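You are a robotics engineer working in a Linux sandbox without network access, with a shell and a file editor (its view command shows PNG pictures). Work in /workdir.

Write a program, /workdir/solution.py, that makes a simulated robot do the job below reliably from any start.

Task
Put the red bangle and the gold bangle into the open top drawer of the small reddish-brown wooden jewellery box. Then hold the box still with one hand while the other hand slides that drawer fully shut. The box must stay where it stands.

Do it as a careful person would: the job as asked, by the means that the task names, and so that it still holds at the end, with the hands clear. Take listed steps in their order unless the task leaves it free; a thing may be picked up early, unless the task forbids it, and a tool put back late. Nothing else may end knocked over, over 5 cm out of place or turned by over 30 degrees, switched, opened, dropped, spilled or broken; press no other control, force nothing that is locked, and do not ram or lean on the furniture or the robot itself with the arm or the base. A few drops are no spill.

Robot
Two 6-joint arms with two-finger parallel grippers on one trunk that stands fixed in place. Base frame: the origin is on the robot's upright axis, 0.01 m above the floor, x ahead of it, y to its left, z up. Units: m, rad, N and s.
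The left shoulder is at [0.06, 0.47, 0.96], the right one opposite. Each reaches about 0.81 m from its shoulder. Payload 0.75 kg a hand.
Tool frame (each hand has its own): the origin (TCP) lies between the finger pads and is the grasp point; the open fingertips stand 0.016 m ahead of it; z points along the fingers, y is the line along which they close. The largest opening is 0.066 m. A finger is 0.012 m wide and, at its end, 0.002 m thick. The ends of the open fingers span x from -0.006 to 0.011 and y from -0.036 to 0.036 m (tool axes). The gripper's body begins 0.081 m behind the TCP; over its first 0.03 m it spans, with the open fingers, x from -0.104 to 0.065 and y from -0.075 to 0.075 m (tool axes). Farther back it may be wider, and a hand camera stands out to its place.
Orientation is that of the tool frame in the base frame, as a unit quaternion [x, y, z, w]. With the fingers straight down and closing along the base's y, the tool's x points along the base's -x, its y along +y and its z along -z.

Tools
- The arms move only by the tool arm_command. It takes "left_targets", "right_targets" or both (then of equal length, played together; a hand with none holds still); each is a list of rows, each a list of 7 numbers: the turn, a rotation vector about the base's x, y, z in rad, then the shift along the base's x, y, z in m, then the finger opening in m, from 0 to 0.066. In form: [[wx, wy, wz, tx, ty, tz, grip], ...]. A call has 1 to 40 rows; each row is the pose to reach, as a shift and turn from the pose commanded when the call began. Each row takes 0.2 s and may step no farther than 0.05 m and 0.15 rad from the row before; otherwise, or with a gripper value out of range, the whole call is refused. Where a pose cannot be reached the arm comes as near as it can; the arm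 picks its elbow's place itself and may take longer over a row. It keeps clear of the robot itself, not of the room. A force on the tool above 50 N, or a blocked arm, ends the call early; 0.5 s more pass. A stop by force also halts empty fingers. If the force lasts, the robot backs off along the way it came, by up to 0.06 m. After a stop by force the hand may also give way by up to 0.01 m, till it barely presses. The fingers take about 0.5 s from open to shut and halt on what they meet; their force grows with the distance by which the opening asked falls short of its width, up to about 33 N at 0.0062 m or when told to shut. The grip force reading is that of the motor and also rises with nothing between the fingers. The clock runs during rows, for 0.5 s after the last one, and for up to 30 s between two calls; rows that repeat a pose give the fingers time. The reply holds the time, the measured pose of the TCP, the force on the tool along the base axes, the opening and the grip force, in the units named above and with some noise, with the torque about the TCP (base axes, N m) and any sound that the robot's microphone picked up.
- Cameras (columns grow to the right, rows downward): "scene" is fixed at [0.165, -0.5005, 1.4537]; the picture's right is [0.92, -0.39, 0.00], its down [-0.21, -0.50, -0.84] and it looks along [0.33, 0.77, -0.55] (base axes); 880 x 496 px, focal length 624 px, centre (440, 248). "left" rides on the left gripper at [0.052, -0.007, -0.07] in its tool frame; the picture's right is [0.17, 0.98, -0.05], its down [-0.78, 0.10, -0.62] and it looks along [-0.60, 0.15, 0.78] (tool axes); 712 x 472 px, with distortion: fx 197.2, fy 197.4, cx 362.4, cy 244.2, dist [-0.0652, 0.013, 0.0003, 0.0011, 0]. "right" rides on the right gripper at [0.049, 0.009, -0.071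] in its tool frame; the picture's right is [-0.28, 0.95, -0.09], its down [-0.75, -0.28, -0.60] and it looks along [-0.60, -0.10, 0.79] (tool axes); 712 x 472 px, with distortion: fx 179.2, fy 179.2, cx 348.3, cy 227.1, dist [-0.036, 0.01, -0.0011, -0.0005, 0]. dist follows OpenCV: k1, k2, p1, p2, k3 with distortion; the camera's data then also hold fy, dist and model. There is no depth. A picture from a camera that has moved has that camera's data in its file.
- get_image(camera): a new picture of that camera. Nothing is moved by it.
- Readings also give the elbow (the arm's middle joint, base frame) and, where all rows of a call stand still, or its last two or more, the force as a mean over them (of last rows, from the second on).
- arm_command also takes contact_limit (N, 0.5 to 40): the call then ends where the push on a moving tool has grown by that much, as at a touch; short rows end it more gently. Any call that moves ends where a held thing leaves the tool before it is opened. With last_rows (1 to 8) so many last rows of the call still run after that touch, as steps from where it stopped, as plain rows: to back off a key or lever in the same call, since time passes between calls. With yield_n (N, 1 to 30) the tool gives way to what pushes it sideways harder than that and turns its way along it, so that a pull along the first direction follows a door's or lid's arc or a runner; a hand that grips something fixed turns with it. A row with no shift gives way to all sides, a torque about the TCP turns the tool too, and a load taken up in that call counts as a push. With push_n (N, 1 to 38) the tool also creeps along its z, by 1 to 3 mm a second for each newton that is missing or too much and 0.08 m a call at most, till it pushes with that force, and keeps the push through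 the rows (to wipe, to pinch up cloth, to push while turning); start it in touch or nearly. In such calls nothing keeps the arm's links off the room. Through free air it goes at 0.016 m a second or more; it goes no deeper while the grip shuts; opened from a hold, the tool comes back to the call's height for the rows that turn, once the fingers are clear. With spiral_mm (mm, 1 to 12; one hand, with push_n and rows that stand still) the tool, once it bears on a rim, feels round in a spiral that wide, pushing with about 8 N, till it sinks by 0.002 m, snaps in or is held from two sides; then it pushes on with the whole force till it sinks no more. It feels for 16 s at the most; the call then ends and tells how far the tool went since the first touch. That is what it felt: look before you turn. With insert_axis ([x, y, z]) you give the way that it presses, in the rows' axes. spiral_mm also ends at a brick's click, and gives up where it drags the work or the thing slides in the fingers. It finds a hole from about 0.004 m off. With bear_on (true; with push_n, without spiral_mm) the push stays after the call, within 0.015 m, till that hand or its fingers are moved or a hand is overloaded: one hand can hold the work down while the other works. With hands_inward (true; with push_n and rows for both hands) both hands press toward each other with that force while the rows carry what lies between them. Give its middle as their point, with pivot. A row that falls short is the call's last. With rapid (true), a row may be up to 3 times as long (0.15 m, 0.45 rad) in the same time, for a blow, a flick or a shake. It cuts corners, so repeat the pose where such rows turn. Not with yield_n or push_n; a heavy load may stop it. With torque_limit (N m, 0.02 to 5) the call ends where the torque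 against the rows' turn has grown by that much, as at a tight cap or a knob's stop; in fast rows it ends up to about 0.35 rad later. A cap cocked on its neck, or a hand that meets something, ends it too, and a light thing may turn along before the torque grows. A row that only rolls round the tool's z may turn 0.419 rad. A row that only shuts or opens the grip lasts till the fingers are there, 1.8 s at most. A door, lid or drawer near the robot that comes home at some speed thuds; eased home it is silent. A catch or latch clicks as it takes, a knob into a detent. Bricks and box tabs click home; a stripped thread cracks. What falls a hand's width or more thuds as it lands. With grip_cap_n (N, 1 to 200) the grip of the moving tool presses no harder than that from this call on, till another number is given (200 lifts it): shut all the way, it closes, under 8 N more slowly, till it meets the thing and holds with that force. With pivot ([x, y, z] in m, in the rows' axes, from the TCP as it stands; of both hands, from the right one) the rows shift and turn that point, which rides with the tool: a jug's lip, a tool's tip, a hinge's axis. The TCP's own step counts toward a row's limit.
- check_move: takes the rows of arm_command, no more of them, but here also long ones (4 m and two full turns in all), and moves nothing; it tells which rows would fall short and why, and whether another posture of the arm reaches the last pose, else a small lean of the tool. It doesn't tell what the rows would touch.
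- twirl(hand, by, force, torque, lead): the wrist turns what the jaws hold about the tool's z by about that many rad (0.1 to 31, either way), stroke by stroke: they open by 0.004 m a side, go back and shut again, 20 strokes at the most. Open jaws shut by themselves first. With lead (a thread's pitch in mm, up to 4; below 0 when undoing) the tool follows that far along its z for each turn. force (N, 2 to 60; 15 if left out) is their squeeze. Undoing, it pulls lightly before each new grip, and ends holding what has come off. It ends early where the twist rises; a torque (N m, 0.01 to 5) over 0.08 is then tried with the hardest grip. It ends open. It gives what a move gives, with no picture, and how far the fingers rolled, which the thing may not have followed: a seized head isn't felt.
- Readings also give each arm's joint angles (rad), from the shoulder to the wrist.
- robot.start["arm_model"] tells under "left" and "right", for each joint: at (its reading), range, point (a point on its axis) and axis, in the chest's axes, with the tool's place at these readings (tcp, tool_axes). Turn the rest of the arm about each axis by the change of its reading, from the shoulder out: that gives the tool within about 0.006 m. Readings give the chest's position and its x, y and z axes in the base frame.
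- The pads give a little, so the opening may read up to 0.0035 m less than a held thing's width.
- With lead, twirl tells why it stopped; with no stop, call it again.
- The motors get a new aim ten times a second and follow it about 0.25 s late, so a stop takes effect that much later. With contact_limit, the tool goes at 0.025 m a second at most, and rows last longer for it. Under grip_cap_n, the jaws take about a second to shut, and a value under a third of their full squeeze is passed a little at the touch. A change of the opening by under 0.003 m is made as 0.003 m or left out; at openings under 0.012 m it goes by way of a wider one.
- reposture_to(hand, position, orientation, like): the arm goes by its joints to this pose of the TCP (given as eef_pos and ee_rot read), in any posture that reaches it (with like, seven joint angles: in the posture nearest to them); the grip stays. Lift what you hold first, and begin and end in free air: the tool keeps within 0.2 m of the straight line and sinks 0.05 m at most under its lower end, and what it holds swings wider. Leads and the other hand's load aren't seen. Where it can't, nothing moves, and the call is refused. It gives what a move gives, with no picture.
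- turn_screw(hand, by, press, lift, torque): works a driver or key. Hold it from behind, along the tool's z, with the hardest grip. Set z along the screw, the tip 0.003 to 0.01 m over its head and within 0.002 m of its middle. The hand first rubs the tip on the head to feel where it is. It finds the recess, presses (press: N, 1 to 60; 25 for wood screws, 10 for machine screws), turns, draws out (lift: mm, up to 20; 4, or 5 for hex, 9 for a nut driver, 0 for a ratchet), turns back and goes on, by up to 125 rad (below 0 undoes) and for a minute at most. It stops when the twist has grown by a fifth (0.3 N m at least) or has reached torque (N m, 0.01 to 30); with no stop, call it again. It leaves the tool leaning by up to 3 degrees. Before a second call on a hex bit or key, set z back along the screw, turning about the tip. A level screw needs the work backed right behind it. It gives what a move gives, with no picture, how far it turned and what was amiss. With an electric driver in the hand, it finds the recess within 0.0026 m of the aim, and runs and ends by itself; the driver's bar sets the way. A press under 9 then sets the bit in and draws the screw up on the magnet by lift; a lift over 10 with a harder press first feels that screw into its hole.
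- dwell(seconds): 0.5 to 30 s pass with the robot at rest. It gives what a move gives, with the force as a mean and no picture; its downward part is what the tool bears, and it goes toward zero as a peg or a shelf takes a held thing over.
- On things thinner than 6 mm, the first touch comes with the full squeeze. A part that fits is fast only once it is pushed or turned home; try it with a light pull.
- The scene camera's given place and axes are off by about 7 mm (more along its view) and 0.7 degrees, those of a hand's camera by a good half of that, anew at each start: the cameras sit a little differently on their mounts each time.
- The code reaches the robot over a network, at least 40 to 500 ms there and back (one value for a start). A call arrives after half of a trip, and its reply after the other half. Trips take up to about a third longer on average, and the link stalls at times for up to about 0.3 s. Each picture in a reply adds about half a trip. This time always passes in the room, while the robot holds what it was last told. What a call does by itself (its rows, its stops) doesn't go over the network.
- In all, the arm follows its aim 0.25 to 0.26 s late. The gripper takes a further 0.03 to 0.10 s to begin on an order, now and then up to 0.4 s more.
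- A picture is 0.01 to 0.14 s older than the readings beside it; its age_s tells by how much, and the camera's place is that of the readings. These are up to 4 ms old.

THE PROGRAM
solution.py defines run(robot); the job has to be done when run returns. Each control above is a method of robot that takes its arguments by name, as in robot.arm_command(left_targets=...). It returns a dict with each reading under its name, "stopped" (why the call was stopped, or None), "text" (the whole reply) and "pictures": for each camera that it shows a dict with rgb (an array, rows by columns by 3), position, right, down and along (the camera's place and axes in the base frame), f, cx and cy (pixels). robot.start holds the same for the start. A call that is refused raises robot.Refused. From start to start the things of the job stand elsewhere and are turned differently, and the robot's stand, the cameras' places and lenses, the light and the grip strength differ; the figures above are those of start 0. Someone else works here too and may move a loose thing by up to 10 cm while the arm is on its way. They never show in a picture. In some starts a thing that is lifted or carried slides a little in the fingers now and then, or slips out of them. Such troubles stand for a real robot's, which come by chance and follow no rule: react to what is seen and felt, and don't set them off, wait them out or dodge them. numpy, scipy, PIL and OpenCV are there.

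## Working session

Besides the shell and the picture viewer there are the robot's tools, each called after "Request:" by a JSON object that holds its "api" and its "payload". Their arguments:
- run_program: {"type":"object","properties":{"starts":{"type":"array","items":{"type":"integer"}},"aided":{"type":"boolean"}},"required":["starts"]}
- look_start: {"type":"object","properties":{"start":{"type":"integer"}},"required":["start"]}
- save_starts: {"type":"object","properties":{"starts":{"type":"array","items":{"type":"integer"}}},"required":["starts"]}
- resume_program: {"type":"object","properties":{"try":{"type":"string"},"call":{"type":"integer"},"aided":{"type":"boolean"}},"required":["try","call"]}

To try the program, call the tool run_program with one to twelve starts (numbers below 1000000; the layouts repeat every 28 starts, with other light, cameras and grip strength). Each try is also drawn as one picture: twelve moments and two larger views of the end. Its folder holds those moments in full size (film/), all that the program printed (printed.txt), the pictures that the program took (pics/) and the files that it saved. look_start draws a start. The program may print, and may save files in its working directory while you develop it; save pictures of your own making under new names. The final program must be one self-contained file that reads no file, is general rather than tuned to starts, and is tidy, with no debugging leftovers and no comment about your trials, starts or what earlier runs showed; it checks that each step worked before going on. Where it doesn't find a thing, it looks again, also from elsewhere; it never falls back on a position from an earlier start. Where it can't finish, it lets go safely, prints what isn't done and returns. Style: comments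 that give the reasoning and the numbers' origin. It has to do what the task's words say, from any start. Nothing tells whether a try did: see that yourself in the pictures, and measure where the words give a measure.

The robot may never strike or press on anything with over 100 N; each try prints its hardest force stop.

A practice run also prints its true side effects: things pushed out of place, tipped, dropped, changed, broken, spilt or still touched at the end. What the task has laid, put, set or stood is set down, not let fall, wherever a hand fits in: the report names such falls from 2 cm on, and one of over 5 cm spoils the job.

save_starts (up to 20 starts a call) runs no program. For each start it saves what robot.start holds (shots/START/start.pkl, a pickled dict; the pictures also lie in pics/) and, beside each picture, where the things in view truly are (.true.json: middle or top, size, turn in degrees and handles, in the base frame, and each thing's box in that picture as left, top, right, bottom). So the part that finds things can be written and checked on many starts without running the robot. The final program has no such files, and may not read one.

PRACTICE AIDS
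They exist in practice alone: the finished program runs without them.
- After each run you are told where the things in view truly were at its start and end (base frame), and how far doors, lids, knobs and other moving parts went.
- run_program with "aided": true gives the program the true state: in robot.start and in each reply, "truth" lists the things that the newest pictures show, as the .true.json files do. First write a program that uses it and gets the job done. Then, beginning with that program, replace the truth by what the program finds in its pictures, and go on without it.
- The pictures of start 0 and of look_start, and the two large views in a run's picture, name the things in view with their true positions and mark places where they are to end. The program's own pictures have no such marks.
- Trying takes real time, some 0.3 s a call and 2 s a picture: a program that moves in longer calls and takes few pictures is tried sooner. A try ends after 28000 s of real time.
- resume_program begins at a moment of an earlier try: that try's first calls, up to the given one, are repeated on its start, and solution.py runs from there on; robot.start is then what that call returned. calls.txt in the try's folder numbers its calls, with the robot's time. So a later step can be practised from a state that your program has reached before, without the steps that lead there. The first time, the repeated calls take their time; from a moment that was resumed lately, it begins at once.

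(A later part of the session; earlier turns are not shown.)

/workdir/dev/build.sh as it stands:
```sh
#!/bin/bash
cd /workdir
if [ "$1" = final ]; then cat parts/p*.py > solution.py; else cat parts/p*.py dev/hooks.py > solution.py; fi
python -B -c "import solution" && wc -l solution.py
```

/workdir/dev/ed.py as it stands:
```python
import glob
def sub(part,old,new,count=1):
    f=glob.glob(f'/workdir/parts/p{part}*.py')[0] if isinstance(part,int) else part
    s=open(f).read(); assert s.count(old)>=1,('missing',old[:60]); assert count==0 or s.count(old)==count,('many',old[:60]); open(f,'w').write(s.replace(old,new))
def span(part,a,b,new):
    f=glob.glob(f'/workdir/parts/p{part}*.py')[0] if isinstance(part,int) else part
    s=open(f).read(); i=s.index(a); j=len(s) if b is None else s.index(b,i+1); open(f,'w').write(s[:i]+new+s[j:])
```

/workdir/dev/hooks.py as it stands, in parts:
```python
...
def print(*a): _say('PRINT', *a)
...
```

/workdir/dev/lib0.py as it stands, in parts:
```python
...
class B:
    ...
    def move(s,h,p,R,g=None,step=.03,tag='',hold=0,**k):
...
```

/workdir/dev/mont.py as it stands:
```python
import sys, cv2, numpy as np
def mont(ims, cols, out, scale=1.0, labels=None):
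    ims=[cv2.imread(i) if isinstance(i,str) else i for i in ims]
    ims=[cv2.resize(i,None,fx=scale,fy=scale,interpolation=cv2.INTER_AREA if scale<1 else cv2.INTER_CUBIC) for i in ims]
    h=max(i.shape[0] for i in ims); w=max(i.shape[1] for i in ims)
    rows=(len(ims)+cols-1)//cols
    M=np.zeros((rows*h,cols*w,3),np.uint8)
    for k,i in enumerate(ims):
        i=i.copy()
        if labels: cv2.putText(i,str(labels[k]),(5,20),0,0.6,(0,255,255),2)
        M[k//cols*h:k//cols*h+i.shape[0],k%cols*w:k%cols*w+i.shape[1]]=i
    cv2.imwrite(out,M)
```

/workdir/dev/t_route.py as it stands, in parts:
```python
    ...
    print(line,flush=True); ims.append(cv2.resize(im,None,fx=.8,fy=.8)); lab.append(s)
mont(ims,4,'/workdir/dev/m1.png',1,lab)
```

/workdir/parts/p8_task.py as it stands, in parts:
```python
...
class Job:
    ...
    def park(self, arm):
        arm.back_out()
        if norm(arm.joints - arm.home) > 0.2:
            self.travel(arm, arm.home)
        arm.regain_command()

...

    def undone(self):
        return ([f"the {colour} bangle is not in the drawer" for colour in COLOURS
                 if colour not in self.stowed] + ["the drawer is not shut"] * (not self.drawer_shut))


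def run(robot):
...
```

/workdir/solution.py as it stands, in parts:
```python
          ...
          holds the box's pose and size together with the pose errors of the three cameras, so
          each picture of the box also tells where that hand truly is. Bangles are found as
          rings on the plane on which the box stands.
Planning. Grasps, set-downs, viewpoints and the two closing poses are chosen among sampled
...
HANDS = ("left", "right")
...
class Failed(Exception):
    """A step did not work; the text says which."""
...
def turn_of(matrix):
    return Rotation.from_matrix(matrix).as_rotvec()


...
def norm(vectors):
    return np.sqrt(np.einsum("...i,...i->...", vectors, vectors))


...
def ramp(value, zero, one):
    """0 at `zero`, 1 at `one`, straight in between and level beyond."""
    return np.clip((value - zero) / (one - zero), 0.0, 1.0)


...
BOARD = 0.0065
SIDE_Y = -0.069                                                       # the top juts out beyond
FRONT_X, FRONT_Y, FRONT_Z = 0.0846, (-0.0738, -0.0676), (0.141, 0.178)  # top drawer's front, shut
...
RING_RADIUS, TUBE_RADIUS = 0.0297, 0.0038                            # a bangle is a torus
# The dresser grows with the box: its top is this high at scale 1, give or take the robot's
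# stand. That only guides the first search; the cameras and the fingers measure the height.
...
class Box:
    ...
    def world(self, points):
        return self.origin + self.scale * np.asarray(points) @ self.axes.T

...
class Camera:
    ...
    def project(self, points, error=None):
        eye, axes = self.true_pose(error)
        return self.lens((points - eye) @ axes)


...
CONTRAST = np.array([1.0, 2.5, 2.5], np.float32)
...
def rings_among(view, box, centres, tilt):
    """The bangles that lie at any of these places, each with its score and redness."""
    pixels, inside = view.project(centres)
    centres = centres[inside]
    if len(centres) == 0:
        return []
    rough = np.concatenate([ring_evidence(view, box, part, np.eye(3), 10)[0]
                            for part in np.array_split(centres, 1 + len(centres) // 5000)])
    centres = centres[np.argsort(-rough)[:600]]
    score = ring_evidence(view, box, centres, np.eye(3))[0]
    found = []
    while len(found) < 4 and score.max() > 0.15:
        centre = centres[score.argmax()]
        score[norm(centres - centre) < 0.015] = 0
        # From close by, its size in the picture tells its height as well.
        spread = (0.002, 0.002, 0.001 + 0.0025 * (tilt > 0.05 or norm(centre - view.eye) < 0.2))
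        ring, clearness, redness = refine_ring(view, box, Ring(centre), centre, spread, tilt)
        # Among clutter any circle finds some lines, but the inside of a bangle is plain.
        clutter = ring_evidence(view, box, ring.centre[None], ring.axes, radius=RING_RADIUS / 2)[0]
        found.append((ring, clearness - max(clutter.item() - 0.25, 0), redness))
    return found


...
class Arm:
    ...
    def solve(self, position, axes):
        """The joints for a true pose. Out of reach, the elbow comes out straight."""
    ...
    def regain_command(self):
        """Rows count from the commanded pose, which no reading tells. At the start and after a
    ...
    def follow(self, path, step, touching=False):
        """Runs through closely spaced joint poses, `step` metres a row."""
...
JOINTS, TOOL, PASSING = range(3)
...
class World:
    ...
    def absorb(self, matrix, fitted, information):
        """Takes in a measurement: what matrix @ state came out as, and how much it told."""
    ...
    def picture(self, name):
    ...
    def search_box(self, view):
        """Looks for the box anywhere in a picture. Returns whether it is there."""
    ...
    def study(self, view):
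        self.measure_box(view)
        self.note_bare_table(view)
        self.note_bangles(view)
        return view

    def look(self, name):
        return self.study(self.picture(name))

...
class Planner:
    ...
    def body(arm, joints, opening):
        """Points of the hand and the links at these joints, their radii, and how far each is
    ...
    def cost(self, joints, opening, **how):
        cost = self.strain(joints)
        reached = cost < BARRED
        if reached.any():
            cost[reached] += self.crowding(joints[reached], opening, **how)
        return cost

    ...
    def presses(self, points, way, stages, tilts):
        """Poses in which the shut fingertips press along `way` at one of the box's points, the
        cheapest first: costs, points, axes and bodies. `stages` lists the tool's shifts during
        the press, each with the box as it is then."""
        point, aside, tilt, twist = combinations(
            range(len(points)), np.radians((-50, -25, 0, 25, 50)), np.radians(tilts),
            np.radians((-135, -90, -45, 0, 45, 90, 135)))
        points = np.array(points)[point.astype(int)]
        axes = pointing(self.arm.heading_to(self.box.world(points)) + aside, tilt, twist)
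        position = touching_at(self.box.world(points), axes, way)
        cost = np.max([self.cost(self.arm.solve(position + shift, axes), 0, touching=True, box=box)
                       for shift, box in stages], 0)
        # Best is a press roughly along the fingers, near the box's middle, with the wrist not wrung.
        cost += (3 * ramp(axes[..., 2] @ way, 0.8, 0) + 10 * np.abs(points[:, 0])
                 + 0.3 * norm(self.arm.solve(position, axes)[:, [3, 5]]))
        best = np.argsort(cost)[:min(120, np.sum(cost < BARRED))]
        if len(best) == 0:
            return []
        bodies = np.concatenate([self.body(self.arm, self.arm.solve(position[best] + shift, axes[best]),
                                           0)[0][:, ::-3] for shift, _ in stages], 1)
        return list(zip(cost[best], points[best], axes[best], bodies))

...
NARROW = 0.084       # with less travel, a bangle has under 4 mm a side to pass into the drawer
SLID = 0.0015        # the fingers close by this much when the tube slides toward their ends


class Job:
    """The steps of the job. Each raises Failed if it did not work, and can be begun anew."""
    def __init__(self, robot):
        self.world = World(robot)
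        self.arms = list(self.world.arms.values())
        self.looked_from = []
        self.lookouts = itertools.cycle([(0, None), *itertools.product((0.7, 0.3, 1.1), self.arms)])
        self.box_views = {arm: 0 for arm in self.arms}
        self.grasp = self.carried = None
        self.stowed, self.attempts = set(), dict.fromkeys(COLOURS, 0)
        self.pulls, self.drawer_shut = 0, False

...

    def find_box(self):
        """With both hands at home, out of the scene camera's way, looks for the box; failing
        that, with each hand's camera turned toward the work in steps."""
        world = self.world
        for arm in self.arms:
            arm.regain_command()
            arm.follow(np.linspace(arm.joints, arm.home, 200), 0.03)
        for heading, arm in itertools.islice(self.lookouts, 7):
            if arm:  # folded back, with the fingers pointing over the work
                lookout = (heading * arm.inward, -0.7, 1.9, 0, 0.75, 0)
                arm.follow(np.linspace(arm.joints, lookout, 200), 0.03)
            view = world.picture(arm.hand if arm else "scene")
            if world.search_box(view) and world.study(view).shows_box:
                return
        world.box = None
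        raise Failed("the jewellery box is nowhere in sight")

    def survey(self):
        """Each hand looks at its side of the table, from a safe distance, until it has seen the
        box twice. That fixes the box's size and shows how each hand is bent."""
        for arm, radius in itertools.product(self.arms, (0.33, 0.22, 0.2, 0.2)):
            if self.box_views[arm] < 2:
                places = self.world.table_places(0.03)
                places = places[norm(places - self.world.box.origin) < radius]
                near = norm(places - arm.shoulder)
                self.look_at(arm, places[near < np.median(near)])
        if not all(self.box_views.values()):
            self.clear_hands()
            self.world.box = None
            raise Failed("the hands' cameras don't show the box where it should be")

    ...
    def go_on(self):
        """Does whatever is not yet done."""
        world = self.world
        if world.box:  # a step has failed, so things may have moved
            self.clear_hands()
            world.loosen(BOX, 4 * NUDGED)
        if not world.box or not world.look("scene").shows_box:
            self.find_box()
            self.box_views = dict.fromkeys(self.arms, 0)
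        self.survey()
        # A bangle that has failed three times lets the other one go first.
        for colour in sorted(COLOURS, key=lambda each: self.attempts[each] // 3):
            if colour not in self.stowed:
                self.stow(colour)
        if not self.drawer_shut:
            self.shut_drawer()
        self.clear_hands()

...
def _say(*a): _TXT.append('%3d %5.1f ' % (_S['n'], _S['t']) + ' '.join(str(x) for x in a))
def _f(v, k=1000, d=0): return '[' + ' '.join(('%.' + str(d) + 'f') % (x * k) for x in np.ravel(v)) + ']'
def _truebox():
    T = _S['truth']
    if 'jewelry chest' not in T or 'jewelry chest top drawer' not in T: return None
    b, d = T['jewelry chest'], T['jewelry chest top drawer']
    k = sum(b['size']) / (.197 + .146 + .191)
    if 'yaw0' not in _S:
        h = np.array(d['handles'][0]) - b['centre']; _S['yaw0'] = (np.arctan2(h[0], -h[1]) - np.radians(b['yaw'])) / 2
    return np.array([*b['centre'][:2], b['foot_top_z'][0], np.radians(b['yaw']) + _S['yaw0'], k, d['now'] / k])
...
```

```bash
cd /workdir; awk 'length>100 {print FILENAME":"FNR": "$0}' parts/p*.py | sed 's/parts\///'; python -m pyflakes --version; python -m pycodestyle --version; python - <<'E'
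import re,glob
s=''.join(open(f).read() for f in sorted(glob.glob('/workdir/parts/p*.py')))
names=set(re.findall(r'^\s*(?:def|class) (\w+)',s,re.M))|set(re.findall(r'\b([A-Z][A-Z_]+)\b',s))|set(re.findall(r'self\.(\w+)',s))
print([n for n in names if len(re.findall(r'\b'+n+r'\b',s))<2])
E
```

```text
p3_vision.py:217:         strength = profiles.steps * (0.25 + 0.75 * suits) * np.where(outline_points, 1, 0.25)[:, None]
p3_vision.py:234:     edges = np.hypot(*[norm(cv2.Sobel(blurred, -1, *order) * CONTRAST) for order in ((1, 0), (0, 1))])
p6_world.py:86:         matrix[6:, row + JOINTS] = np.c_[turn_of(axes.T @ moved_axes), (moved - position) @ axes].T / 1e-4
p6_world.py:109:         self.absorb(matrix, matrix @ self.state.ravel() - gap * spread / (spread + noise), 1 / noise)
p6_world.py:244:                 red, gold = (int(norm(ring.centre - self.expected[each]) < 0.02) for each in COLOURS)
p7_plan.py:304:         cost += 25 * tip ** 2 + 1.5 * (behind < 0) + norm(move) / 2 + 8 * ramp(abs(move[:, 5]), 3, 5)
p7_plan.py:337:         # Best is a press roughly along the fingers, near the box's middle, with the wrist not wrung.
p7_plan.py:343:         bodies = np.concatenate([self.body(self.arm, self.arm.solve(position[best] + shift, axes[best]),
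p8_task.py:346:                  if colour not in self.stowed] + ["the drawer is not shut"] * (not self.drawer_shut))
['run', 'INTER_LINEAR', 'BORDER_REPLICATE']
python3.13: No module named pyflakes
python3.13: No module named pycodestyle
```

```bash
cd /workdir; cat > /tmp/e.py <<'E'
import sys; sys.path.insert(0,'/workdir/dev')
from ed import *
sub(3,'''        strength = profiles.steps * (0.25 + 0.75 * suits) * np.where(outline_points, 1, 0.25)[:, None]
''','''        weight = np.where(outline_points, 1, 0.25)[:, None]
        strength = weight * profiles.steps * (0.25 + 0.75 * suits)
''')
sub(3,'''    edges = np.hypot(*[norm(cv2.Sobel(blurred, -1, *order) * CONTRAST) for order in ((1, 0), (0, 1))])
    edges = cv2.GaussianBlur(ramp(edges / 8, 0.02, 0.1), (0, 0), 2)
''','''    slopes = [norm(cv2.Sobel(blurred, -1, *order) * CONTRAST) / 8 for order in ((1, 0), (0, 1))]
    edges = cv2.GaussianBlur(ramp(np.hypot(*slopes), 0.02, 0.1), (0, 0), 2)
''')
sub(6,'''        matrix[6:, row + JOINTS] = np.c_[turn_of(axes.T @ moved_axes), (moved - position) @ axes].T / 1e-4
''','''        change = np.c_[turn_of(axes.T @ moved_axes), (moved - position) @ axes]
        matrix[6:, row + JOINTS] = change.T / 1e-4
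''')
sub(6,'''        self.absorb(matrix, matrix @ self.state.ravel() - gap * spread / (spread + noise), 1 / noise)
''','''        fitted = matrix @ self.state.ravel() - gap * spread / (spread + noise)
        self.absorb(matrix, fitted, 1 / noise)
''')
sub(6,'''                red, gold = (int(norm(ring.centre - self.expected[each]) < 0.02) for each in COLOURS)
''','''                red, gold = (int(norm(ring.centre - self.expected[each]) < 0.02)
                             for each in COLOURS)
''')
sub(7,'''        cost += 25 * tip ** 2 + 1.5 * (behind < 0) + norm(move) / 2 + 8 * ramp(abs(move[:, 5]), 3, 5)
''','''        cost += norm(move) / 2 + 8 * ramp(abs(move[:, 5]), 3, 5)
        cost += 25 * tip ** 2 + 1.5 * (behind < 0)
''')
sub(7,'''        # Best is a press roughly along the fingers, near the box's middle, with the wrist not wrung.
''','''        # Best is a press along the fingers, near the box's middle, with the wrist not wrung.
''')
span(7,"        bodies = np.concatenate([self.body(","        return list(zip(cost[best]",'''        joints = [self.arm.solve(position[best] + shift, axes[best]) for shift, _ in stages]
        bodies = np.concatenate([self.body(self.arm, each, 0)[0][:, ::-3] for each in joints], 1)
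''')
span(8,"    def undone(self):","\n\ndef run",'''    def undone(self):
        steps = [f"the {colour} bangle is not in the drawer"
                 for colour in COLOURS if colour not in self.stowed]
        return steps if self.drawer_shut else steps + ["the drawer is not shut"]
''')
sub(8,"        if norm(arm.joints - arm.home) > 0.2:","        if self.world.box and norm(arm.joints - arm.home) > 0.2:")
sub(4,'''    pixels, inside = view.project(centres)
    centres = centres[inside]
''','''    centres = centres[view.project(centres)[1]]
''')
sub(1,'''          each picture of the box also tells where that hand truly is. Bangles are found as
          rings on the plane on which the box stands.''','''          each picture of the box also tells where that hand truly is. The outline of the open
          fingers shows how a hand's camera sits on its bracket. Bangles are found as rings on
          the plane on which the box stands, and on the drawer's floor.''')
span(2,"SIDE_Y = -0.069","# The dresser grows",'''SIDE_Y = -0.069  # the side boards end here, and the top juts out beyond
FRONT_X, FRONT_Y, FRONT_Z = 0.0846, (-0.0738, -0.0676), (0.141, 0.178)  # top drawer's front, shut
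TRAY_X, TRAY_Y, TRAY_Z = 0.0787, (-0.064, 0.057), (0.146, 0.1746)  # its inside, floor to rim
TRAY_UNDER = 0.140
TRINKETS_Y = -0.027  # finger rings lie in the drawer's front part, up to here
LINING_WALL = 0.0037
KNOB_Z = 0.160
FULL_TRAVEL = 0.098
RING_RADIUS, TUBE_RADIUS = 0.0297, 0.0038  # a bangle is a torus
''')
E
python /tmp/e.py; tail -c 50 parts/p8_task.py | od -c | tail -2; dev/build.sh final; awk 'length>100' solution.py; tail -22 solution.py; dev/build.sh
```

```text
0000060   )  \n
0000062
1954 solution.py
        for colour in sorted(COLOURS, key=lambda each: self.attempts[each] // 3):
            if colour not in self.stowed:
                self.stow(colour)
        if not self.drawer_shut:
            self.shut_drawer()
        self.clear_hands()

    def undone(self):
        steps = [f"the {colour} bangle is not in the drawer"
                 for colour in COLOURS if colour not in self.stowed]
        return steps if self.drawer_shut else steps + ["the drawer is not shut"]


def run(robot):
    job = Job(robot)
    for step in [job.go_on] * 8 + [job.clear_hands] * 3:
        try:
            step()
            break
        except (Failed, robot.Refused) as trouble:
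            print("Trouble:", trouble)
    print("Not done: " + "; ".join(job.undone()) if job.undone() else "Done.")
2056 solution.py
```

```bash
cd /workdir; dev/build.sh final; cp solution.py dev/final_a.py
```

```text
1954 solution.py
```

Request:
{"api": "run_program", "payload": {"starts": [100,101,102,103,104,105,106,107,108,109,110,111]}}

```text
start 100: the program ran to its end; ended at 202 s after 141 calls; force stops 0; side effects: none; picture: runs/023_start100/film.png
truly, at the start (base frame, m): bangle middle [0.526, 0.144, 0.835], turned 86.0 degrees; jewels drawer4 top [0.508, -0.083, 0.991], turned -98.0 degrees; bangle middle [0.491, -0.264, 0.835], turned 161.0 degrees; jewelry chest middle [0.617, -0.098, 0.935], turned -98.0 degrees; jewelry chest top drawer middle [0.489, -0.08, 0.999], slid to 0.107 (shut 0.0, open 0.107); finger ring middle [0.464, -0.12, 0.994], turned -95.0 degrees
truly, at the end (base frame, m): bangle middle [0.64, -0.057, 0.996], turned 83.0 degrees; bangle middle [0.629, -0.138, 0.996], turned 79.0 degrees; jewelry chest middle [0.618, -0.098, 0.935], turned -98.0 degrees; jewelry chest top drawer middle [0.595, -0.095, 0.999], slid to 0.0 (shut 0.0, open 0.107)
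truly, parts that move: jewelry chest top drawer slides from 0 (shut) to 107 (open) mm: 107 at the start, -0 to 107 on the way, 0 at the end; jewelry chest third drawer slides from 0 (shut) to 107 (open) mm: 0 at the start, 0 to 0 on the way, 0 at the end; jewelry chest second drawer slides from 0 (shut) to 107 (open) mm: 0 at the start, 0 to 0 on the way, 0 at the end; jewelry chest bottom drawer slides from 0 (shut) to 107 (open) mm: 0 at the start, 0 to 0 on the way, 0 at the end; bureau top left drawer slides from 0 (shut) to 346 (open) mm: 0 at the start, 0 to 0 on the way, 0 at the end; bureau top centre drawer slides from 0 (shut) to 346 (open) mm: 0 at the start, 0 to 0 on the way, 0 at the end
Trouble: the drawer's front is not in sight
Done.

start 101: the program ran to its end; ended at 219 s after 147 calls; force stops 0; side effects: none; picture: runs/023_start101/film.png
truly, at the start (base frame, m): bangle middle [0.566, 0.197, 0.865], turned 19.0 degrees; jewels drawer4 top [0.438, 0.022, 1.025], turned -123.0 degrees; bangle middle [0.504, -0.276, 0.865], turned 16.0 degrees; jewelry chest middle [0.53, -0.039, 0.968], turned -123.0 degrees; jewelry chest top drawer middle [0.422, 0.033, 1.033], slid to 0.1068 (shut 0.0, open 0.109); finger ring middle [0.433, 0.1, 1.028], turned -123.0 degrees; finger ring middle [0.406, 0.055, 1.028], turned -124.0 degrees
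truly, at the end (base frame, m): bangle middle [0.567, -0.009, 1.029], turned 7.0 degrees; bangle middle [0.521, -0.085, 1.029], turned 13.0 degrees; jewelry chest middle [0.531, -0.039, 0.968], turned -124.0 degrees; jewelry chest top drawer middle [0.512, -0.026, 1.033], slid to 0.0 (shut 0.0, open 0.109)
truly, parts that move: jewelry chest top drawer slides from 0 (shut) to 109 (open) mm: 106.8 at the start, -0 to 106.8 on the way, 0 at the end; jewelry chest third drawer slides from 0 (shut) to 109 (open) mm: 0 at the start, 0 to 0 on the way, 0 at the end; jewelry chest second drawer slides from 0 (shut) to 109 (open) mm: 0 at the start, 0 to 0 on the way, 0 at the end; jewelry chest bottom drawer slides from 0 (shut) to 109 (open) mm: 0 at the start, 0 to 0 on the way, 0 at the end; bureau top left drawer slides from 0 (shut) to 353 (open) mm: 0 at the start, 0 to 0 on the way, 0 at the end; bureau top centre drawer slides from 0 (shut) to 353 (open) mm: 0 at the start, 0 to 0 on the way, 0 at the end
Done.

start 102: the program ran to its end; ended at 239 s after 141 calls; force stops 0; side effects: none; picture: runs/023_start102/film.png
truly, at the start (base frame, m): bangle middle [0.548, 0.145, 0.845], turned 94.0 degrees; jewels drawer4 top [0.514, -0.117, 1.001], turned -100.0 degrees; bangle middle [0.446, -0.24, 0.845], turned -117.0 degrees; jewelry chest middle [0.619, -0.135, 0.945], turned -100.0 degrees; jewelry chest top drawer middle [0.495, -0.114, 1.008], slid to 0.104 (shut 0.0, open 0.106); finger ring middle [0.469, -0.152, 1.004], turned -97.0 degrees; television middle [0.641, -0.702, 1.091], turned -95.0 degrees; finger ring middle [0.472, -0.1, 1.004], turned -101.0 degrees
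truly, at the end (base frame, m): bangle middle [0.631, -0.18, 1.005], turned -115.0 degrees; jewelry chest middle [0.619, -0.135, 0.945], turned -100.0 degrees; jewelry chest top drawer middle [0.598, -0.131, 1.008], slid to 0.0 (shut 0.0, open 0.106)
truly, parts that move: jewelry chest top drawer slides from 0 (shut) to 106 (open) mm: 104 at the start, -0 to 104 on the way, 0 at the end; jewelry chest third drawer slides from 0 (shut) to 106 (open) mm: 0 at the start, 0 to 0 on the way, 0 at the end; jewelry chest second drawer slides from 0 (shut) to 106 (open) mm: 0 at the start, 0 to 0 on the way, 0 at the end; jewelry chest bottom drawer slides from 0 (shut) to 106 (open) mm: 0 at the start, 0 to 0 on the way, 0 at the end; bureau top centre drawer slides from 0 (shut) to 344 (open) mm: 0 at the start, 0 to 0 on the way, 0 at the end; bureau top left drawer slides from 0 (shut) to 344 (open) mm: 0 at the start, 0 to 0 on the way, 0 at the end
Done.

start 103: the program ran to its end; ended at 322 s after 122 calls; force stops 0; side effects: none; picture: runs/023_start103/film.png
truly, at the start (base frame, m): bangle middle [0.472, -0.15, 0.748], turned 55.0 degrees; jewels drawer4 top [0.426, -0.294, 0.887], turned -93.0 degrees; bangle middle [0.448, -0.478, 0.748], turned 116.0 degrees; jewelry chest middle [0.521, -0.299, 0.837], turned -93.0 degrees; jewelry chest top drawer middle [0.409, -0.293, 0.894], slid to 0.093 (shut 0.0, open 0.095); finger ring middle [0.39, -0.331, 0.89], turned -90.0 degrees; finger ring middle [0.387, -0.284, 0.89], turned -94.0 degrees; jewelry chest third drawer middle [0.502, -0.298, 0.852], slid to 0.0 (shut 0.0, open 0.095); jewelry chest second drawer middle [0.502, -0.298, 0.811], slid to 0.0 (shut 0.0, open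 0.095)
truly, at the end (base frame, m): bangle middle [0.472, -0.15, 0.748], turned 55.0 degrees; jewels drawer4 top [0.426, -0.294, 0.887], turned -93.0 degrees; bangle middle [0.448, -0.478, 0.748], turned 116.0 degrees; jewelry chest middle [0.521, -0.299, 0.837], turned -93.0 degrees; jewelry chest top drawer middle [0.409, -0.293, 0.894], slid to 0.093 (shut 0.0, open 0.095); finger ring middle [0.39, -0.331, 0.89], turned -90.0 degrees
truly, parts that move: jewelry chest top drawer slides from 0 (shut) to 95 (open) mm: 93 at the start, 93 to 93 on the way, 93 at the end; jewelry chest third drawer slides from 0 (shut) to 95 (open) mm: 0 at the start, 0 to 0 on the way, 0 at the end; jewelry chest second drawer slides from 0 (shut) to 95 (open) mm: 0 at the start, 0 to 0 on the way, 0 at the end
Trouble: the jewellery box is nowhere in sight
Trouble: the jewellery box is nowhere in sight
Trouble: the jewellery box is nowhere in sight
Trouble: the jewellery box is nowhere in sight
Trouble: the jewellery box is nowhere in sight
Trouble: the jewellery box is nowhere in sight
Trouble: the jewellery box is nowhere in sight
Trouble: the jewellery box is nowhere in sight
Not done: the red bangle is not in the drawer; the gold bangle is not in the drawer; the drawer is not shut

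start 104: the program ran to its end; ended at 265 s after 146 calls; force stops 0; side effects: none; picture: runs/023_start104/film.png
truly, at the start (base frame, m): bangle middle [0.303, 0.193, 0.875], turned -104.0 degrees; jewels drawer4 top [0.51, 0.03, 1.036], turned -52.0 degrees; bangle middle [0.519, -0.121, 0.875], turned 77.0 degrees; jewelry chest middle [0.592, 0.095, 0.978], turned -52.0 degrees; jewelry chest top drawer middle [0.495, 0.018, 1.043], slid to 0.1014 (shut 0.0, open 0.11); alarm clock middle [0.63, 0.303, 0.952], turned -7.0 degrees
truly, at the end (base frame, m): bangle middle [0.582, 0.142, 1.04], turned -114.0 degrees; bangle middle [0.631, 0.065, 1.04], turned -5.0 degrees; jewelry chest middle [0.592, 0.095, 0.978], turned -52.0 degrees; jewelry chest top drawer middle [0.574, 0.081, 1.043], slid to 0.0 (shut 0.0, open 0.11)
truly, parts that move: jewelry chest top drawer slides from 0 (shut) to 110 (open) mm: 101.4 at the start, -0 to 101.4 on the way, 0 at the end; jewelry chest third drawer slides from 0 (shut) to 110 (open) mm: 0 at the start, 0 to 0 on the way, 0 at the end; jewelry chest second drawer slides from 0 (shut) to 110 (open) mm: 0 at the start, 0 to 0 on the way, 0 at the end; jewelry chest bottom drawer slides from 0 (shut) to 110 (open) mm: 0 at the start, 0 to 0 on the way, 0 at the end; bureau top left drawer slides from 0 (shut) to 356 (open) mm: 0 at the start, 0 to 0 on the way, 0 at the end; bureau top centre drawer slides from 0 (shut) to 356 (open) mm: 0 at the start, 0 to 0 on the way, 0 at the end
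Done.

start 105: the program ran to its end; ended at 215 s after 142 calls; force stops 0; side effects: none; picture: runs/023_start105/film.png
truly, at the start (base frame, m): bangle middle [0.522, -0.076, 0.863], turned -41.0 degrees; jewels drawer4 top [0.439, -0.284, 1.023], turned -87.0 degrees; bangle middle [0.393, -0.435, 0.863], turned 147.0 degrees; jewelry chest middle [0.551, -0.278, 0.966], turned -87.0 degrees; jewelry chest top drawer middle [0.419, -0.286, 1.031], slid to 0.1096 (shut 0.0, open 0.11); finger ring middle [0.402, -0.331, 1.026], turned -84.0 degrees; finger ring middle [0.392, -0.277, 1.026], turned -88.0 degrees; finger ring middle [0.388, -0.225, 1.026], turned -86.0 degrees; jewelry chest third drawer middle [0.529, -0.279, 0.983], slid to 0.0 (shut 0.0, open 0.11); jewelry chest second drawer middle [0.529, -0.279, 0.935], slid to 0.0 (shut 0.0, open 0.11); jewelry chest bottom drawer middle [0.529, -0.279, 0.888], slid to 0.0 (shut 0.0, open 0.11)
truly, at the end (base frame, m): bangle middle [0.567, -0.236, 1.028], turned -1.0 degrees; bangle middle [0.569, -0.323, 1.028], turned 61.0 degrees; jewelry chest middle [0.551, -0.278, 0.966], turned -87.0 degrees; jewelry chest top drawer middle [0.529, -0.279, 1.031], slid to 0.0 (shut 0.0, open 0.11); jewelry chest third drawer middle [0.529, -0.279, 0.983], slid to 0.0 (shut 0.0, open 0.11)
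truly, parts that move: jewelry chest top drawer slides from 0 (shut) to 110 (open) mm: 109.6 at the start, -0 to 109.6 on the way, 0 at the end; jewelry chest third drawer slides from 0 (shut) to 110 (open) mm: 0 at the start, 0 to 0 on the way, 0 at the end; jewelry chest second drawer slides from 0 (shut) to 110 (open) mm: 0 at the start, 0 to 0 on the way, 0 at the end; jewelry chest bottom drawer slides from 0 (shut) to 110 (open) mm: 0 at the start, 0 to 0 on the way, 0 at the end; bureau top left drawer slides from 0 (shut) to 355 (open) mm: 0 at the start, 0 to 0 on the way, 0 at the end; bureau top centre drawer slides from 0 (shut) to 355 (open) mm: 0 at the start, 0 to 0 on the way, 0 at the end
Done.

start 106: the program ran to its end; ended at 219 s after 151 calls; force stops 0; side effects: bangle was let fall 3 cm into its place; picture: runs/023_start106/film.png
truly, at the start (base frame, m): bangle middle [0.439, 0.085, 0.861], turned 166.0 degrees; jewels drawer4 top [0.567, 0.012, 1.022], turned -42.0 degrees; bangle middle [0.667, -0.193, 0.861], turned 24.0 degrees; jewelry chest middle [0.643, 0.097, 0.964], turned -42.0 degrees; jewelry chest top drawer middle [0.554, -0.003, 1.03], slid to 0.1103 (shut 0.0, open 0.11)
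truly, at the end (base frame, m): bangle middle [0.627, 0.141, 1.026], turned -175.0 degrees; bangle middle [0.677, 0.079, 1.026], turned 46.0 degrees; jewelry chest middle [0.647, 0.099, 0.964], turned -40.0 degrees; jewelry chest top drawer middle [0.633, 0.081, 1.03], slid to 0.0 (shut 0.0, open 0.11)
truly, parts that move: jewelry chest top drawer slides from 0 (shut) to 110 (open) mm: 110.3 at the start, -0 to 110.3 on the way, 0 at the end; jewelry chest third drawer slides from 0 (shut) to 110 (open) mm: 0 at the start, 0 to 0.1 on the way, 0 at the end; jewelry chest second drawer slides from 0 (shut) to 110 (open) mm: 0 at the start, 0 to 0.1 on the way, 0 at the end; jewelry chest bottom drawer slides from 0 (shut) to 110 (open) mm: 0 at the start, 0 to 0 on the way, 0 at the end; bureau top left drawer slides from 0 (shut) to 357 (open) mm: 0 at the start, 0 to 0 on the way, 0 at the end; bureau top centre drawer slides from 0 (shut) to 357 (open) mm: 0 at the start, 0 to 0 on the way, 0 at the end
Done.

start 107: the program ran to its end; ended at 202 s after 137 calls; force stops 0; side effects: none; picture: runs/023_start107/film.png
truly, at the start (base frame, m): bangle middle [0.369, 0.046, 0.872], turned -9.0 degrees; jewels drawer4 top [0.524, 0.011, 1.033], turned -46.0 degrees; bangle middle [0.534, -0.103, 0.872], turned 13.0 degrees; jewelry chest middle [0.605, 0.09, 0.975], turned -46.0 degrees; jewelry chest top drawer middle [0.51, -0.003, 1.041], slid to 0.1103 (shut 0.0, open 0.11); alarm clock middle [0.555, 0.346, 0.95], turned -37.0 degrees
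truly, at the end (base frame, m): bangle middle [0.641, 0.066, 1.037], turned -26.0 degrees; bangle middle [0.585, 0.134, 1.037], turned 2.0 degrees; jewelry chest middle [0.605, 0.09, 0.975], turned -46.0 degrees; jewelry chest top drawer middle [0.589, 0.074, 1.041], slid to 0.0 (shut 0.0, open 0.11)
truly, parts that move: jewelry chest top drawer slides from 0 (shut) to 110 (open) mm: 110.3 at the start, -0 to 110.3 on the way, 0 at the end; jewelry chest third drawer slides from 0 (shut) to 110 (open) mm: 0 at the start, 0 to 0 on the way, 0 at the end; jewelry chest second drawer slides from 0 (shut) to 110 (open) mm: 0 at the start, 0 to 0 on the way, 0 at the end; jewelry chest bottom drawer slides from 0 (shut) to 110 (open) mm: 0 at the start, 0 to 0 on the way, 0 at the end; bureau top left drawer slides from 0 (shut) to 357 (open) mm: 0 at the start, 0 to 0 on the way, 0 at the end; bureau top centre drawer slides from 0 (shut) to 357 (open) mm: 0 at the start, 0 to 0 on the way, 0 at the end
Done.

start 108: the program ran to its end; ended at 480 s after 247 calls; force stops 0; side effects: bangle on the floor; picture: runs/023_start108/film.png
truly, at the start (base frame, m): bangle middle [0.309, 0.172, 0.84], turned 119.0 degrees; jewels drawer4 top [0.535, -0.068, 0.995], turned -17.0 degrees; bangle middle [0.648, -0.204, 0.84], turned -43.0 degrees; jewelry chest middle [0.566, 0.036, 0.939], turned -17.0 degrees; jewelry chest top drawer middle [0.529, -0.086, 1.002], slid to 0.1056 (shut 0.0, open 0.106); alarm clock middle [0.576, 0.277, 0.915], turned -49.0 degrees; finger ring middle [0.464, -0.094, 0.998], turned -17.0 degrees; finger ring middle [0.513, -0.107, 0.998], turned -18.0 degrees
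truly, at the end (base frame, m): bangle middle [0.577, -0.061, 0.999], turned 93.0 degrees; jewels drawer4 top [0.535, -0.068, 0.995], turned -17.0 degrees; bangle middle [0.546, -0.778, 0.018], turned -113.0 degrees; jewelry chest middle [0.566, 0.036, 0.939], turned -17.0 degrees; jewelry chest top drawer middle [0.529, -0.086, 1.002], slid to 0.1056 (shut 0.0, open 0.106); finger ring middle [0.464, -0.094, 0.998], turned -17.0 degrees; finger ring middle [0.513, -0.107, 0.998], turned -18.0 degrees
truly, parts that move: jewelry chest top drawer slides from 0 (shut) to 106 (open) mm: 105.6 at the start, 105.6 to 105.6 on the way, 105.6 at the end; jewelry chest third drawer slides from 0 (shut) to 106 (open) mm: 0 at the start, 0 to 0 on the way, 0 at the end; jewelry chest second drawer slides from 0 (shut) to 106 (open) mm: 0 at the start, 0 to 0 on the way, 0 at the end; jewelry chest bottom drawer slides from 0 (shut) to 106 (open) mm: 0 at the start, 0 to 0 on the way, 0 at the end; bureau top left drawer slides from 0 (shut) to 342 (open) mm: 0 at the start, 0 to 0 on the way, 0 at the end; bureau top centre drawer slides from 0 (shut) to 342 (open) mm: 0 at the start, 0 to 0 on the way, 0 at the end
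Trouble: the bangle slipped out of the right hand
Trouble: the gold bangle is nowhere in sight
Trouble: the gold bangle is nowhere in sight
Trouble: the gold bangle is nowhere in sight
Trouble: the gold bangle is nowhere in sight
Trouble: the gold bangle is nowhere in sight
Trouble: the gold bangle is nowhere in sight
Trouble: the gold bangle is nowhere in sight
Not done: the gold bangle is not in the drawer; the drawer is not shut

start 109: the program ran to its end; ended at 208 s after 148 calls; force stops 0; side effects: none; picture: runs/023_start109/film.png
truly, at the start (base frame, m): bangle middle [0.407, 0.148, 0.841], turned 99.0 degrees; jewels drawer4 top [0.472, -0.047, 0.996], turned -36.0 degrees; bangle middle [0.7, -0.217, 0.841], turned -80.0 degrees; jewelry chest middle [0.536, 0.041, 0.941], turned -36.0 degrees; jewelry chest top drawer middle [0.461, -0.063, 1.004], slid to 0.106 (shut 0.0, open 0.106); finger ring middle [0.484, -0.103, 0.999], turned -33.0 degrees
truly, at the end (base frame, m): bangle middle [0.519, 0.084, 1.001], turned 144.0 degrees; jewels drawer4 top [0.536, 0.041, 0.996], turned -36.0 degrees; bangle middle [0.585, 0.041, 1.001], turned -50.0 degrees; jewelry chest middle [0.538, 0.043, 0.941], turned -36.0 degrees; jewelry chest top drawer middle [0.525, 0.026, 1.004], slid to 0.0 (shut 0.0, open 0.106)
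truly, parts that move: jewelry chest top drawer slides from 0 (shut) to 106 (open) mm: 106 at the start, -0 to 106 on the way, 0 at the end; jewelry chest third drawer slides from 0 (shut) to 106 (open) mm: 0 at the start, 0 to 0 on the way, 0 at the end; jewelry chest second drawer slides from 0 (shut) to 106 (open) mm: 0 at the start, 0 to 0.1 on the way, 0.1 at the end; jewelry chest bottom drawer slides from 0 (shut) to 106 (open) mm: 0 at the start, 0 to 0.1 on the way, 0.1 at the end; bureau top left drawer slides from 0 (shut) to 343 (open) mm: 0 at the start, 0 to 0 on the way, 0 at the end; bureau top centre drawer slides from 0 (shut) to 343 (open) mm: 0 at the start, 0 to 0 on the way, 0 at the end
Done.

start 110: the program ran to its end; ended at 242 s after 140 calls; force stops 0; side effects: none; picture: runs/023_start110/film.png
truly, at the start (base frame, m): bangle middle [0.414, 0.205, 0.759], turned -67.0 degrees; jewels drawer4 top [0.49, -0.038, 0.898], turned -42.0 degrees; bangle middle [0.544, -0.154, 0.759], turned -168.0 degrees; jewelry chest middle [0.555, 0.033, 0.848], turned -42.0 degrees; jewelry chest top drawer middle [0.479, -0.051, 0.905], slid to 0.0934 (shut 0.0, open 0.095); finger ring middle [0.423, -0.032, 0.901], turned -42.0 degrees; finger ring middle [0.457, -0.062, 0.901], turned -43.0 degrees; finger ring middle [0.495, -0.089, 0.901], turned -39.0 degrees; jewelry chest second drawer middle [0.542, 0.018, 0.822], slid to 0.0 (shut 0.0, open 0.095); alarm clock middle [0.517, 0.277, 0.826], turned -94.0 degrees; jewelry chest bottom drawer middle [0.542, 0.018, 0.78], slid to 0.0 (shut 0.0, open 0.095)
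truly, at the end (base frame, m): bangle middle [0.539, 0.069, 0.902], turned -51.0 degrees; bangle middle [0.591, 0.017, 0.902], turned 126.0 degrees; jewelry chest middle [0.556, 0.033, 0.848], turned -42.0 degrees; jewelry chest top drawer middle [0.542, 0.018, 0.905], slid to 0.0 (shut 0.0, open 0.095)
truly, parts that move: jewelry chest top drawer slides from 0 (shut) to 95 (open) mm: 93.4 at the start, -0 to 93.4 on the way, 0 at the end; jewelry chest second drawer slides from 0 (shut) to 95 (open) mm: 0 at the start, 0 to 0 on the way, 0 at the end; jewelry chest bottom drawer slides from 0 (shut) to 95 (open) mm: 0 at the start, 0 to 0 on the way, 0 at the end; bureau top left drawer slides from 0 (shut) to 309 (open) mm: 0 at the start, 0 to 0 on the way, 0 at the end; jewelry chest third drawer slides from 0 (shut) to 95 (open) mm: 0 at the start, 0 to 0 on the way, 0 at the end; bureau middle left drawer slides from 0 (shut) to 309 (open) mm: 0 at the start, 0 to 0 on the way, 0 at the end; bureau top centre drawer slides from 0 (shut) to 309 (open) mm: 0 at the start, 0 to 0 on the way, 0 at the end
Done.

start 111: the program ran to its end; ended at 199 s after 149 calls; force stops 0; side effects: none; picture: runs/023_start111/film.png
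truly, at the start (base frame, m): bangle middle [0.426, 0.212, 0.851], turned 161.0 degrees; jewels drawer4 top [0.478, -0.024, 1.01], turned -66.0 degrees; bangle middle [0.647, -0.201, 0.851], turned 8.0 degrees; jewelry chest middle [0.579, 0.022, 0.953], turned -66.0 degrees; jewelry chest top drawer middle [0.46, -0.032, 1.017], slid to 0.1082 (shut 0.0, open 0.108); finger ring middle [0.46, -0.079, 1.013], turned -63.0 degrees
truly, at the end (base frame, m): bangle middle [0.572, 0.067, 1.014], turned 178.0 degrees; bangle middle [0.61, -0.01, 1.014], turned 16.0 degrees; jewelry chest middle [0.579, 0.022, 0.953], turned -66.0 degrees; jewelry chest top drawer middle [0.559, 0.013, 1.017], slid to 0.0 (shut 0.0, open 0.108)
truly, parts that move: jewelry chest top drawer slides from 0 (shut) to 108 (open) mm: 108.2 at the start, -0 to 108.2 on the way, 0 at the end; jewelry chest third drawer slides from 0 (shut) to 108 (open) mm: 0 at the start, 0 to 0 on the way, 0 at the end; jewelry chest second drawer slides from 0 (shut) to 108 (open) mm: 0 at the start, 0 to 0 on the way, 0 at the end; jewelry chest bottom drawer slides from 0 (shut) to 108 (open) mm: 0 at the start, 0 to 0 on the way, 0 at the end; bureau top left drawer slides from 0 (shut) to 350 (open) mm: 0 at the start, 0 to 0 on the way, 0 at the end; bureau top centre drawer slides from 0 (shut) to 350 (open) mm: 0 at the start, 0 to 0 on the way, 0 at the end
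Done.
```

```bash
cd /workdir; ls runs/023_start103/pics | grep png | head -12 | tr '\n' ' '; python - <<'E'
import sys; sys.path.insert(0,'/workdir/dev')
import cv2,glob,os
from mont import mont
fs=sorted(glob.glob('/workdir/runs/023_start103/pics/*.png'))[1:10]
ims=[cv2.resize(cv2.imread(f),(480,300),interpolation=cv2.INTER_AREA) for f in fs]
mont(ims,3,'/workdir/dev/m1.png',1,[os.path.basename(f) for f in fs])
E
cat dev/t_scene.py dev/tab.py
```

```text
000_left.png 000_right.png 000_scene.png 006_scene.png 009_left.png 012_right.png 014_left.png 017_right.png 020_left.png 023_right.png 027_scene.png 030_left.png from common import *
ims=[]
for s in map(int,sys.argv[1:]):
    d=pickle.load(open(f'shots/{s}/start.pkl','rb'))
    try: tb=truebox(truth(s))
    except Exception: print(s,'no truth'); continue
    t0=time.time()
    w=World(Fake(d)); w.robot.get_image=lambda camera:d; v=w.picture('scene'); res=[]; line=''
    for cast in (-.15,0,.15,.3,.45):
      for g in box_guesses(v,cast):
        cov=np.diag(np.r_[.02,.02,.008,.1,.04,.004,[.007]*3,.004,.004,.008]**2); cov[2,2]+=(.774*.04)**2; cov[2,4]=cov[4,2]=.774*.04**2
        st,inf,sh,n=fit_box(v,np.r_[g,np.zeros(6)],cov); ok=norm(st[:2]-tb[:2])<.06 and np.cos(st[3]-tb[3])>.995; res.append((sh*n**.5,sh,n,st,ok)); line+='+' if ok else '.'
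      line+=' '
    i=int(np.argmax([r[0] for r in res])); _,sh,n,st,ok=res[i]; e=st[:6]-tb
    print(s,line,'%.2f'%sh,n,'%.0f'%(norm(e[:3])*1e3),'bad %.2f'%max([0]+[r[1] for r in res if not r[4] and r[2]>=60]),'' if ok else 'WRONG',flush=True)
    ims.append(overlay(v,d['pictures']['scene']['rgb'],Box(st),st[6:],2.5,620))
mont(ims[:6],3,'dev/m1.png',1,sys.argv[1:]); print(time.time()-t0)
import json,pickle,glob,sys,numpy as np
def truth(s):
    T={}
    for c in ('scene','left','right'):
        for t in json.load(open(f'/workdir/shots/{s}/pics/000_{c}.true.json'))['things']:
            n=t['name']
            if n=='bangle':
                T.setdefault('bangles',{})[tuple(t['centre'])]=t
            else: T[n]=t
    return T
if __name__=='__main__':
  names=set()
  for s in sorted(int(p.split('/')[1]) for p in glob.glob('shots/*')):
    T=truth(s); d=pickle.load(open(f'shots/{s}/start.pkl','rb'))
    names|=set(T)
    b=T['jewelry chest']; c=np.array(b['centre']); y=np.radians(b['yaw'])
    R=np.array([[np.cos(y),-np.sin(y),0],[np.sin(y),np.cos(y),0],[0,0,1]])
    loc=lambda p:np.round(R.T@(np.array(p)-c),3)[:2].tolist()
    td=T['jewelry chest top drawer']
    print(s,b['centre'],b['size'],b['yaw'],b['foot_top_z'],'open',td['now'],td['shut_open'][1],'H',loc(td['handles'][0]),round(b['foot_top_z'][1]-td['handles'][0][2],3))
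    print('    bang',[(k,loc(k),v['size'][0],v['size'][2]) for k,v in T['bangles'].items()],'clock',loc(T['alarm clock']['centre']) if 'alarm clock' in T else None)
    print('    L',d['left_eef_pos'],d['left_ee_rot'],'R',d['right_eef_pos'],d['right_ee_rot'],'chest',d['chest position'], 'sh',d['arm_model']['left']['point'][1], 'cam',d['pictures']['scene']['position'],d['pictures']['scene']['f'])
  print(names)
```

View /workdir/dev/m1.png

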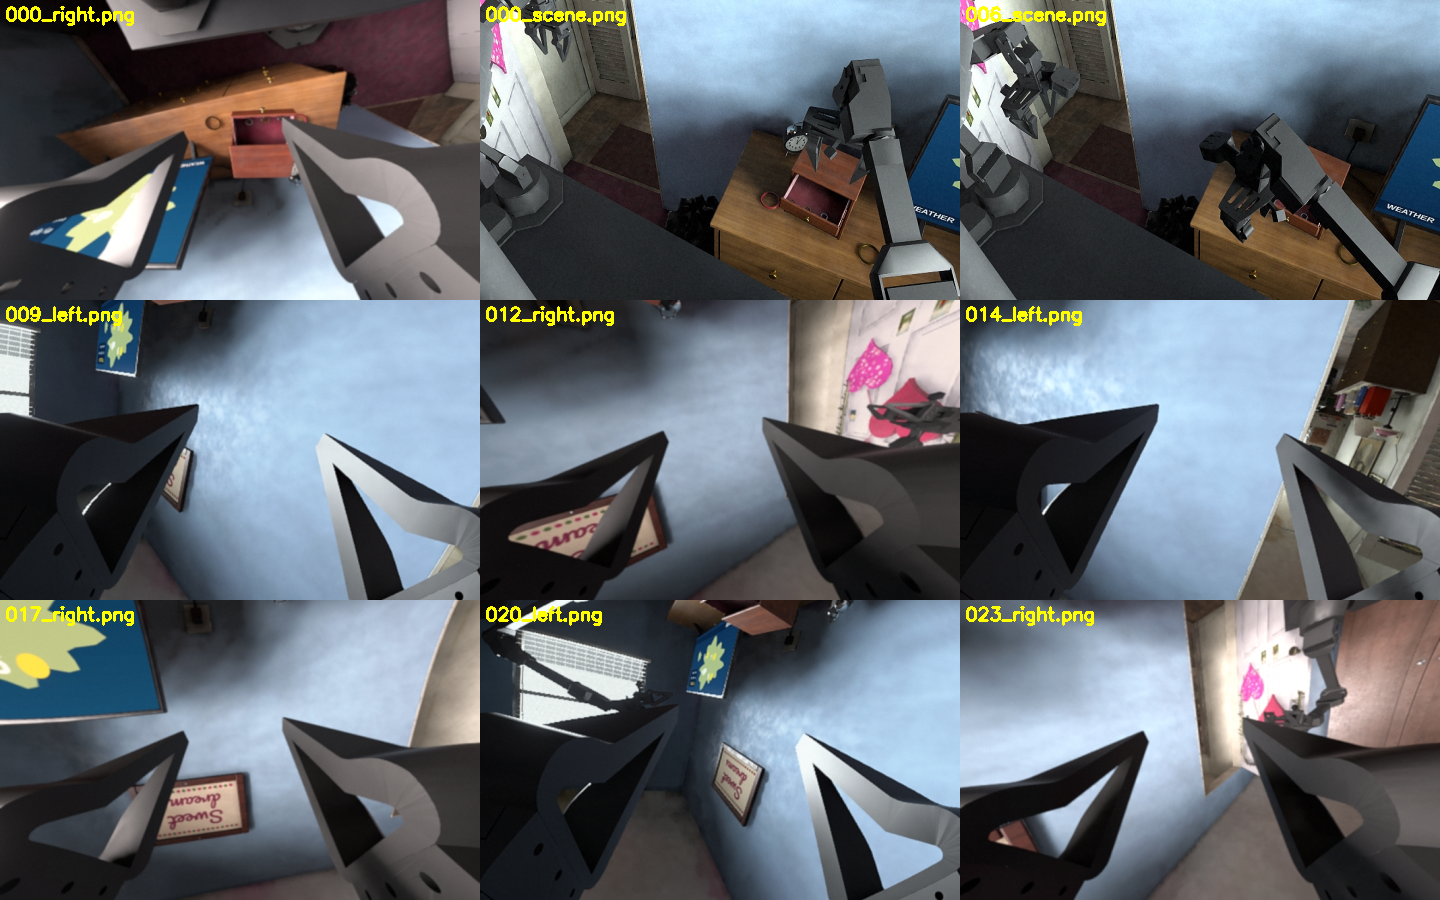

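```bash
cd /workdir; cat > /tmp/e.py <<'E'
import sys; sys.path.insert(0,'/workdir/dev')
from ed import *
span(8,"        self.lookouts = ","        self.box_views",'''        self.lookouts = itertools.cycle(LOOKOUTS)
''')
sub(8,"        self.box_views = {arm: 0 for arm in self.arms}\n","        self.box_views = dict.fromkeys(self.arms, 0)\n")
sub(8,'''slides toward their ends
''','''slides toward their ends
# Where to look for the box from: the arms' heading inward (None for home), and the camera.
LOOKOUTS = [(None, "scene"), *itertools.product((0.4, 0.9, -0.1), ("scene", *HANDS))]
''')
span(8,"    def find_box(self):","    def survey",'''    def find_box(self):
        """Looks for the box with the scene camera. An arm may hide it, so after that the arms
        fold back and turn in steps, with the hands' cameras slanting down at the work."""
        world = self.world
        for heading, name in itertools.islice(self.lookouts, len(LOOKOUTS)):
            for arm in self.arms:
                pose = arm.home if heading is None else (heading * arm.inward, -0.6, 1.7, 0, 1.5, 0)
                arm.regain_command()
                arm.follow(np.linspace(arm.joints, pose, 200), 0.03)
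            view = world.picture(name)
            if world.search_box(view) and world.study(view).shows_box:
                self.box_views = dict.fromkeys(self.arms, 0)
                return
        world.box = None
        raise Failed("the jewellery box is nowhere in sight")

''')
span(8,'''        if not world.box or not world.look("scene")''',"        self.survey()",'''            if not world.look("scene").shows_box:
                self.box_views = dict.fromkeys(self.arms, 0)
        else:
            self.find_box()
''')
E
python /tmp/e.py; dev/build.sh; cat > dev/force_look.py <<'E'

def _run(robot):
    job = Job(robot); w = job.world
    for heading, name in LOOKOUTS:
        if name == 'scene':
            for arm in job.arms:
                pose = arm.home if heading is None else (heading * arm.inward, -0.6, 1.7, 0, 1.5, 0)
                arm.regain_command(); arm.follow(np.linspace(arm.joints, pose, 200), 0.03)
        view = w.picture(name); keep = w.state.copy(), w.cov.copy()
        ok = w.search_box(view) and w.study(view).shows_box; tb = _truebox()
        _say('LOOK', heading, name, ok, ok and tb is not None and _f((w.state[0] - tb) * [1e3, 1e3, 1e3, 57.3, 100, 1e3], 1), _f(job.arms[1].pose()[0]))
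        w.state, w.cov = keep
E
cat dev/force_look.py >> solution.py
```

```text
2058 solution.py
```

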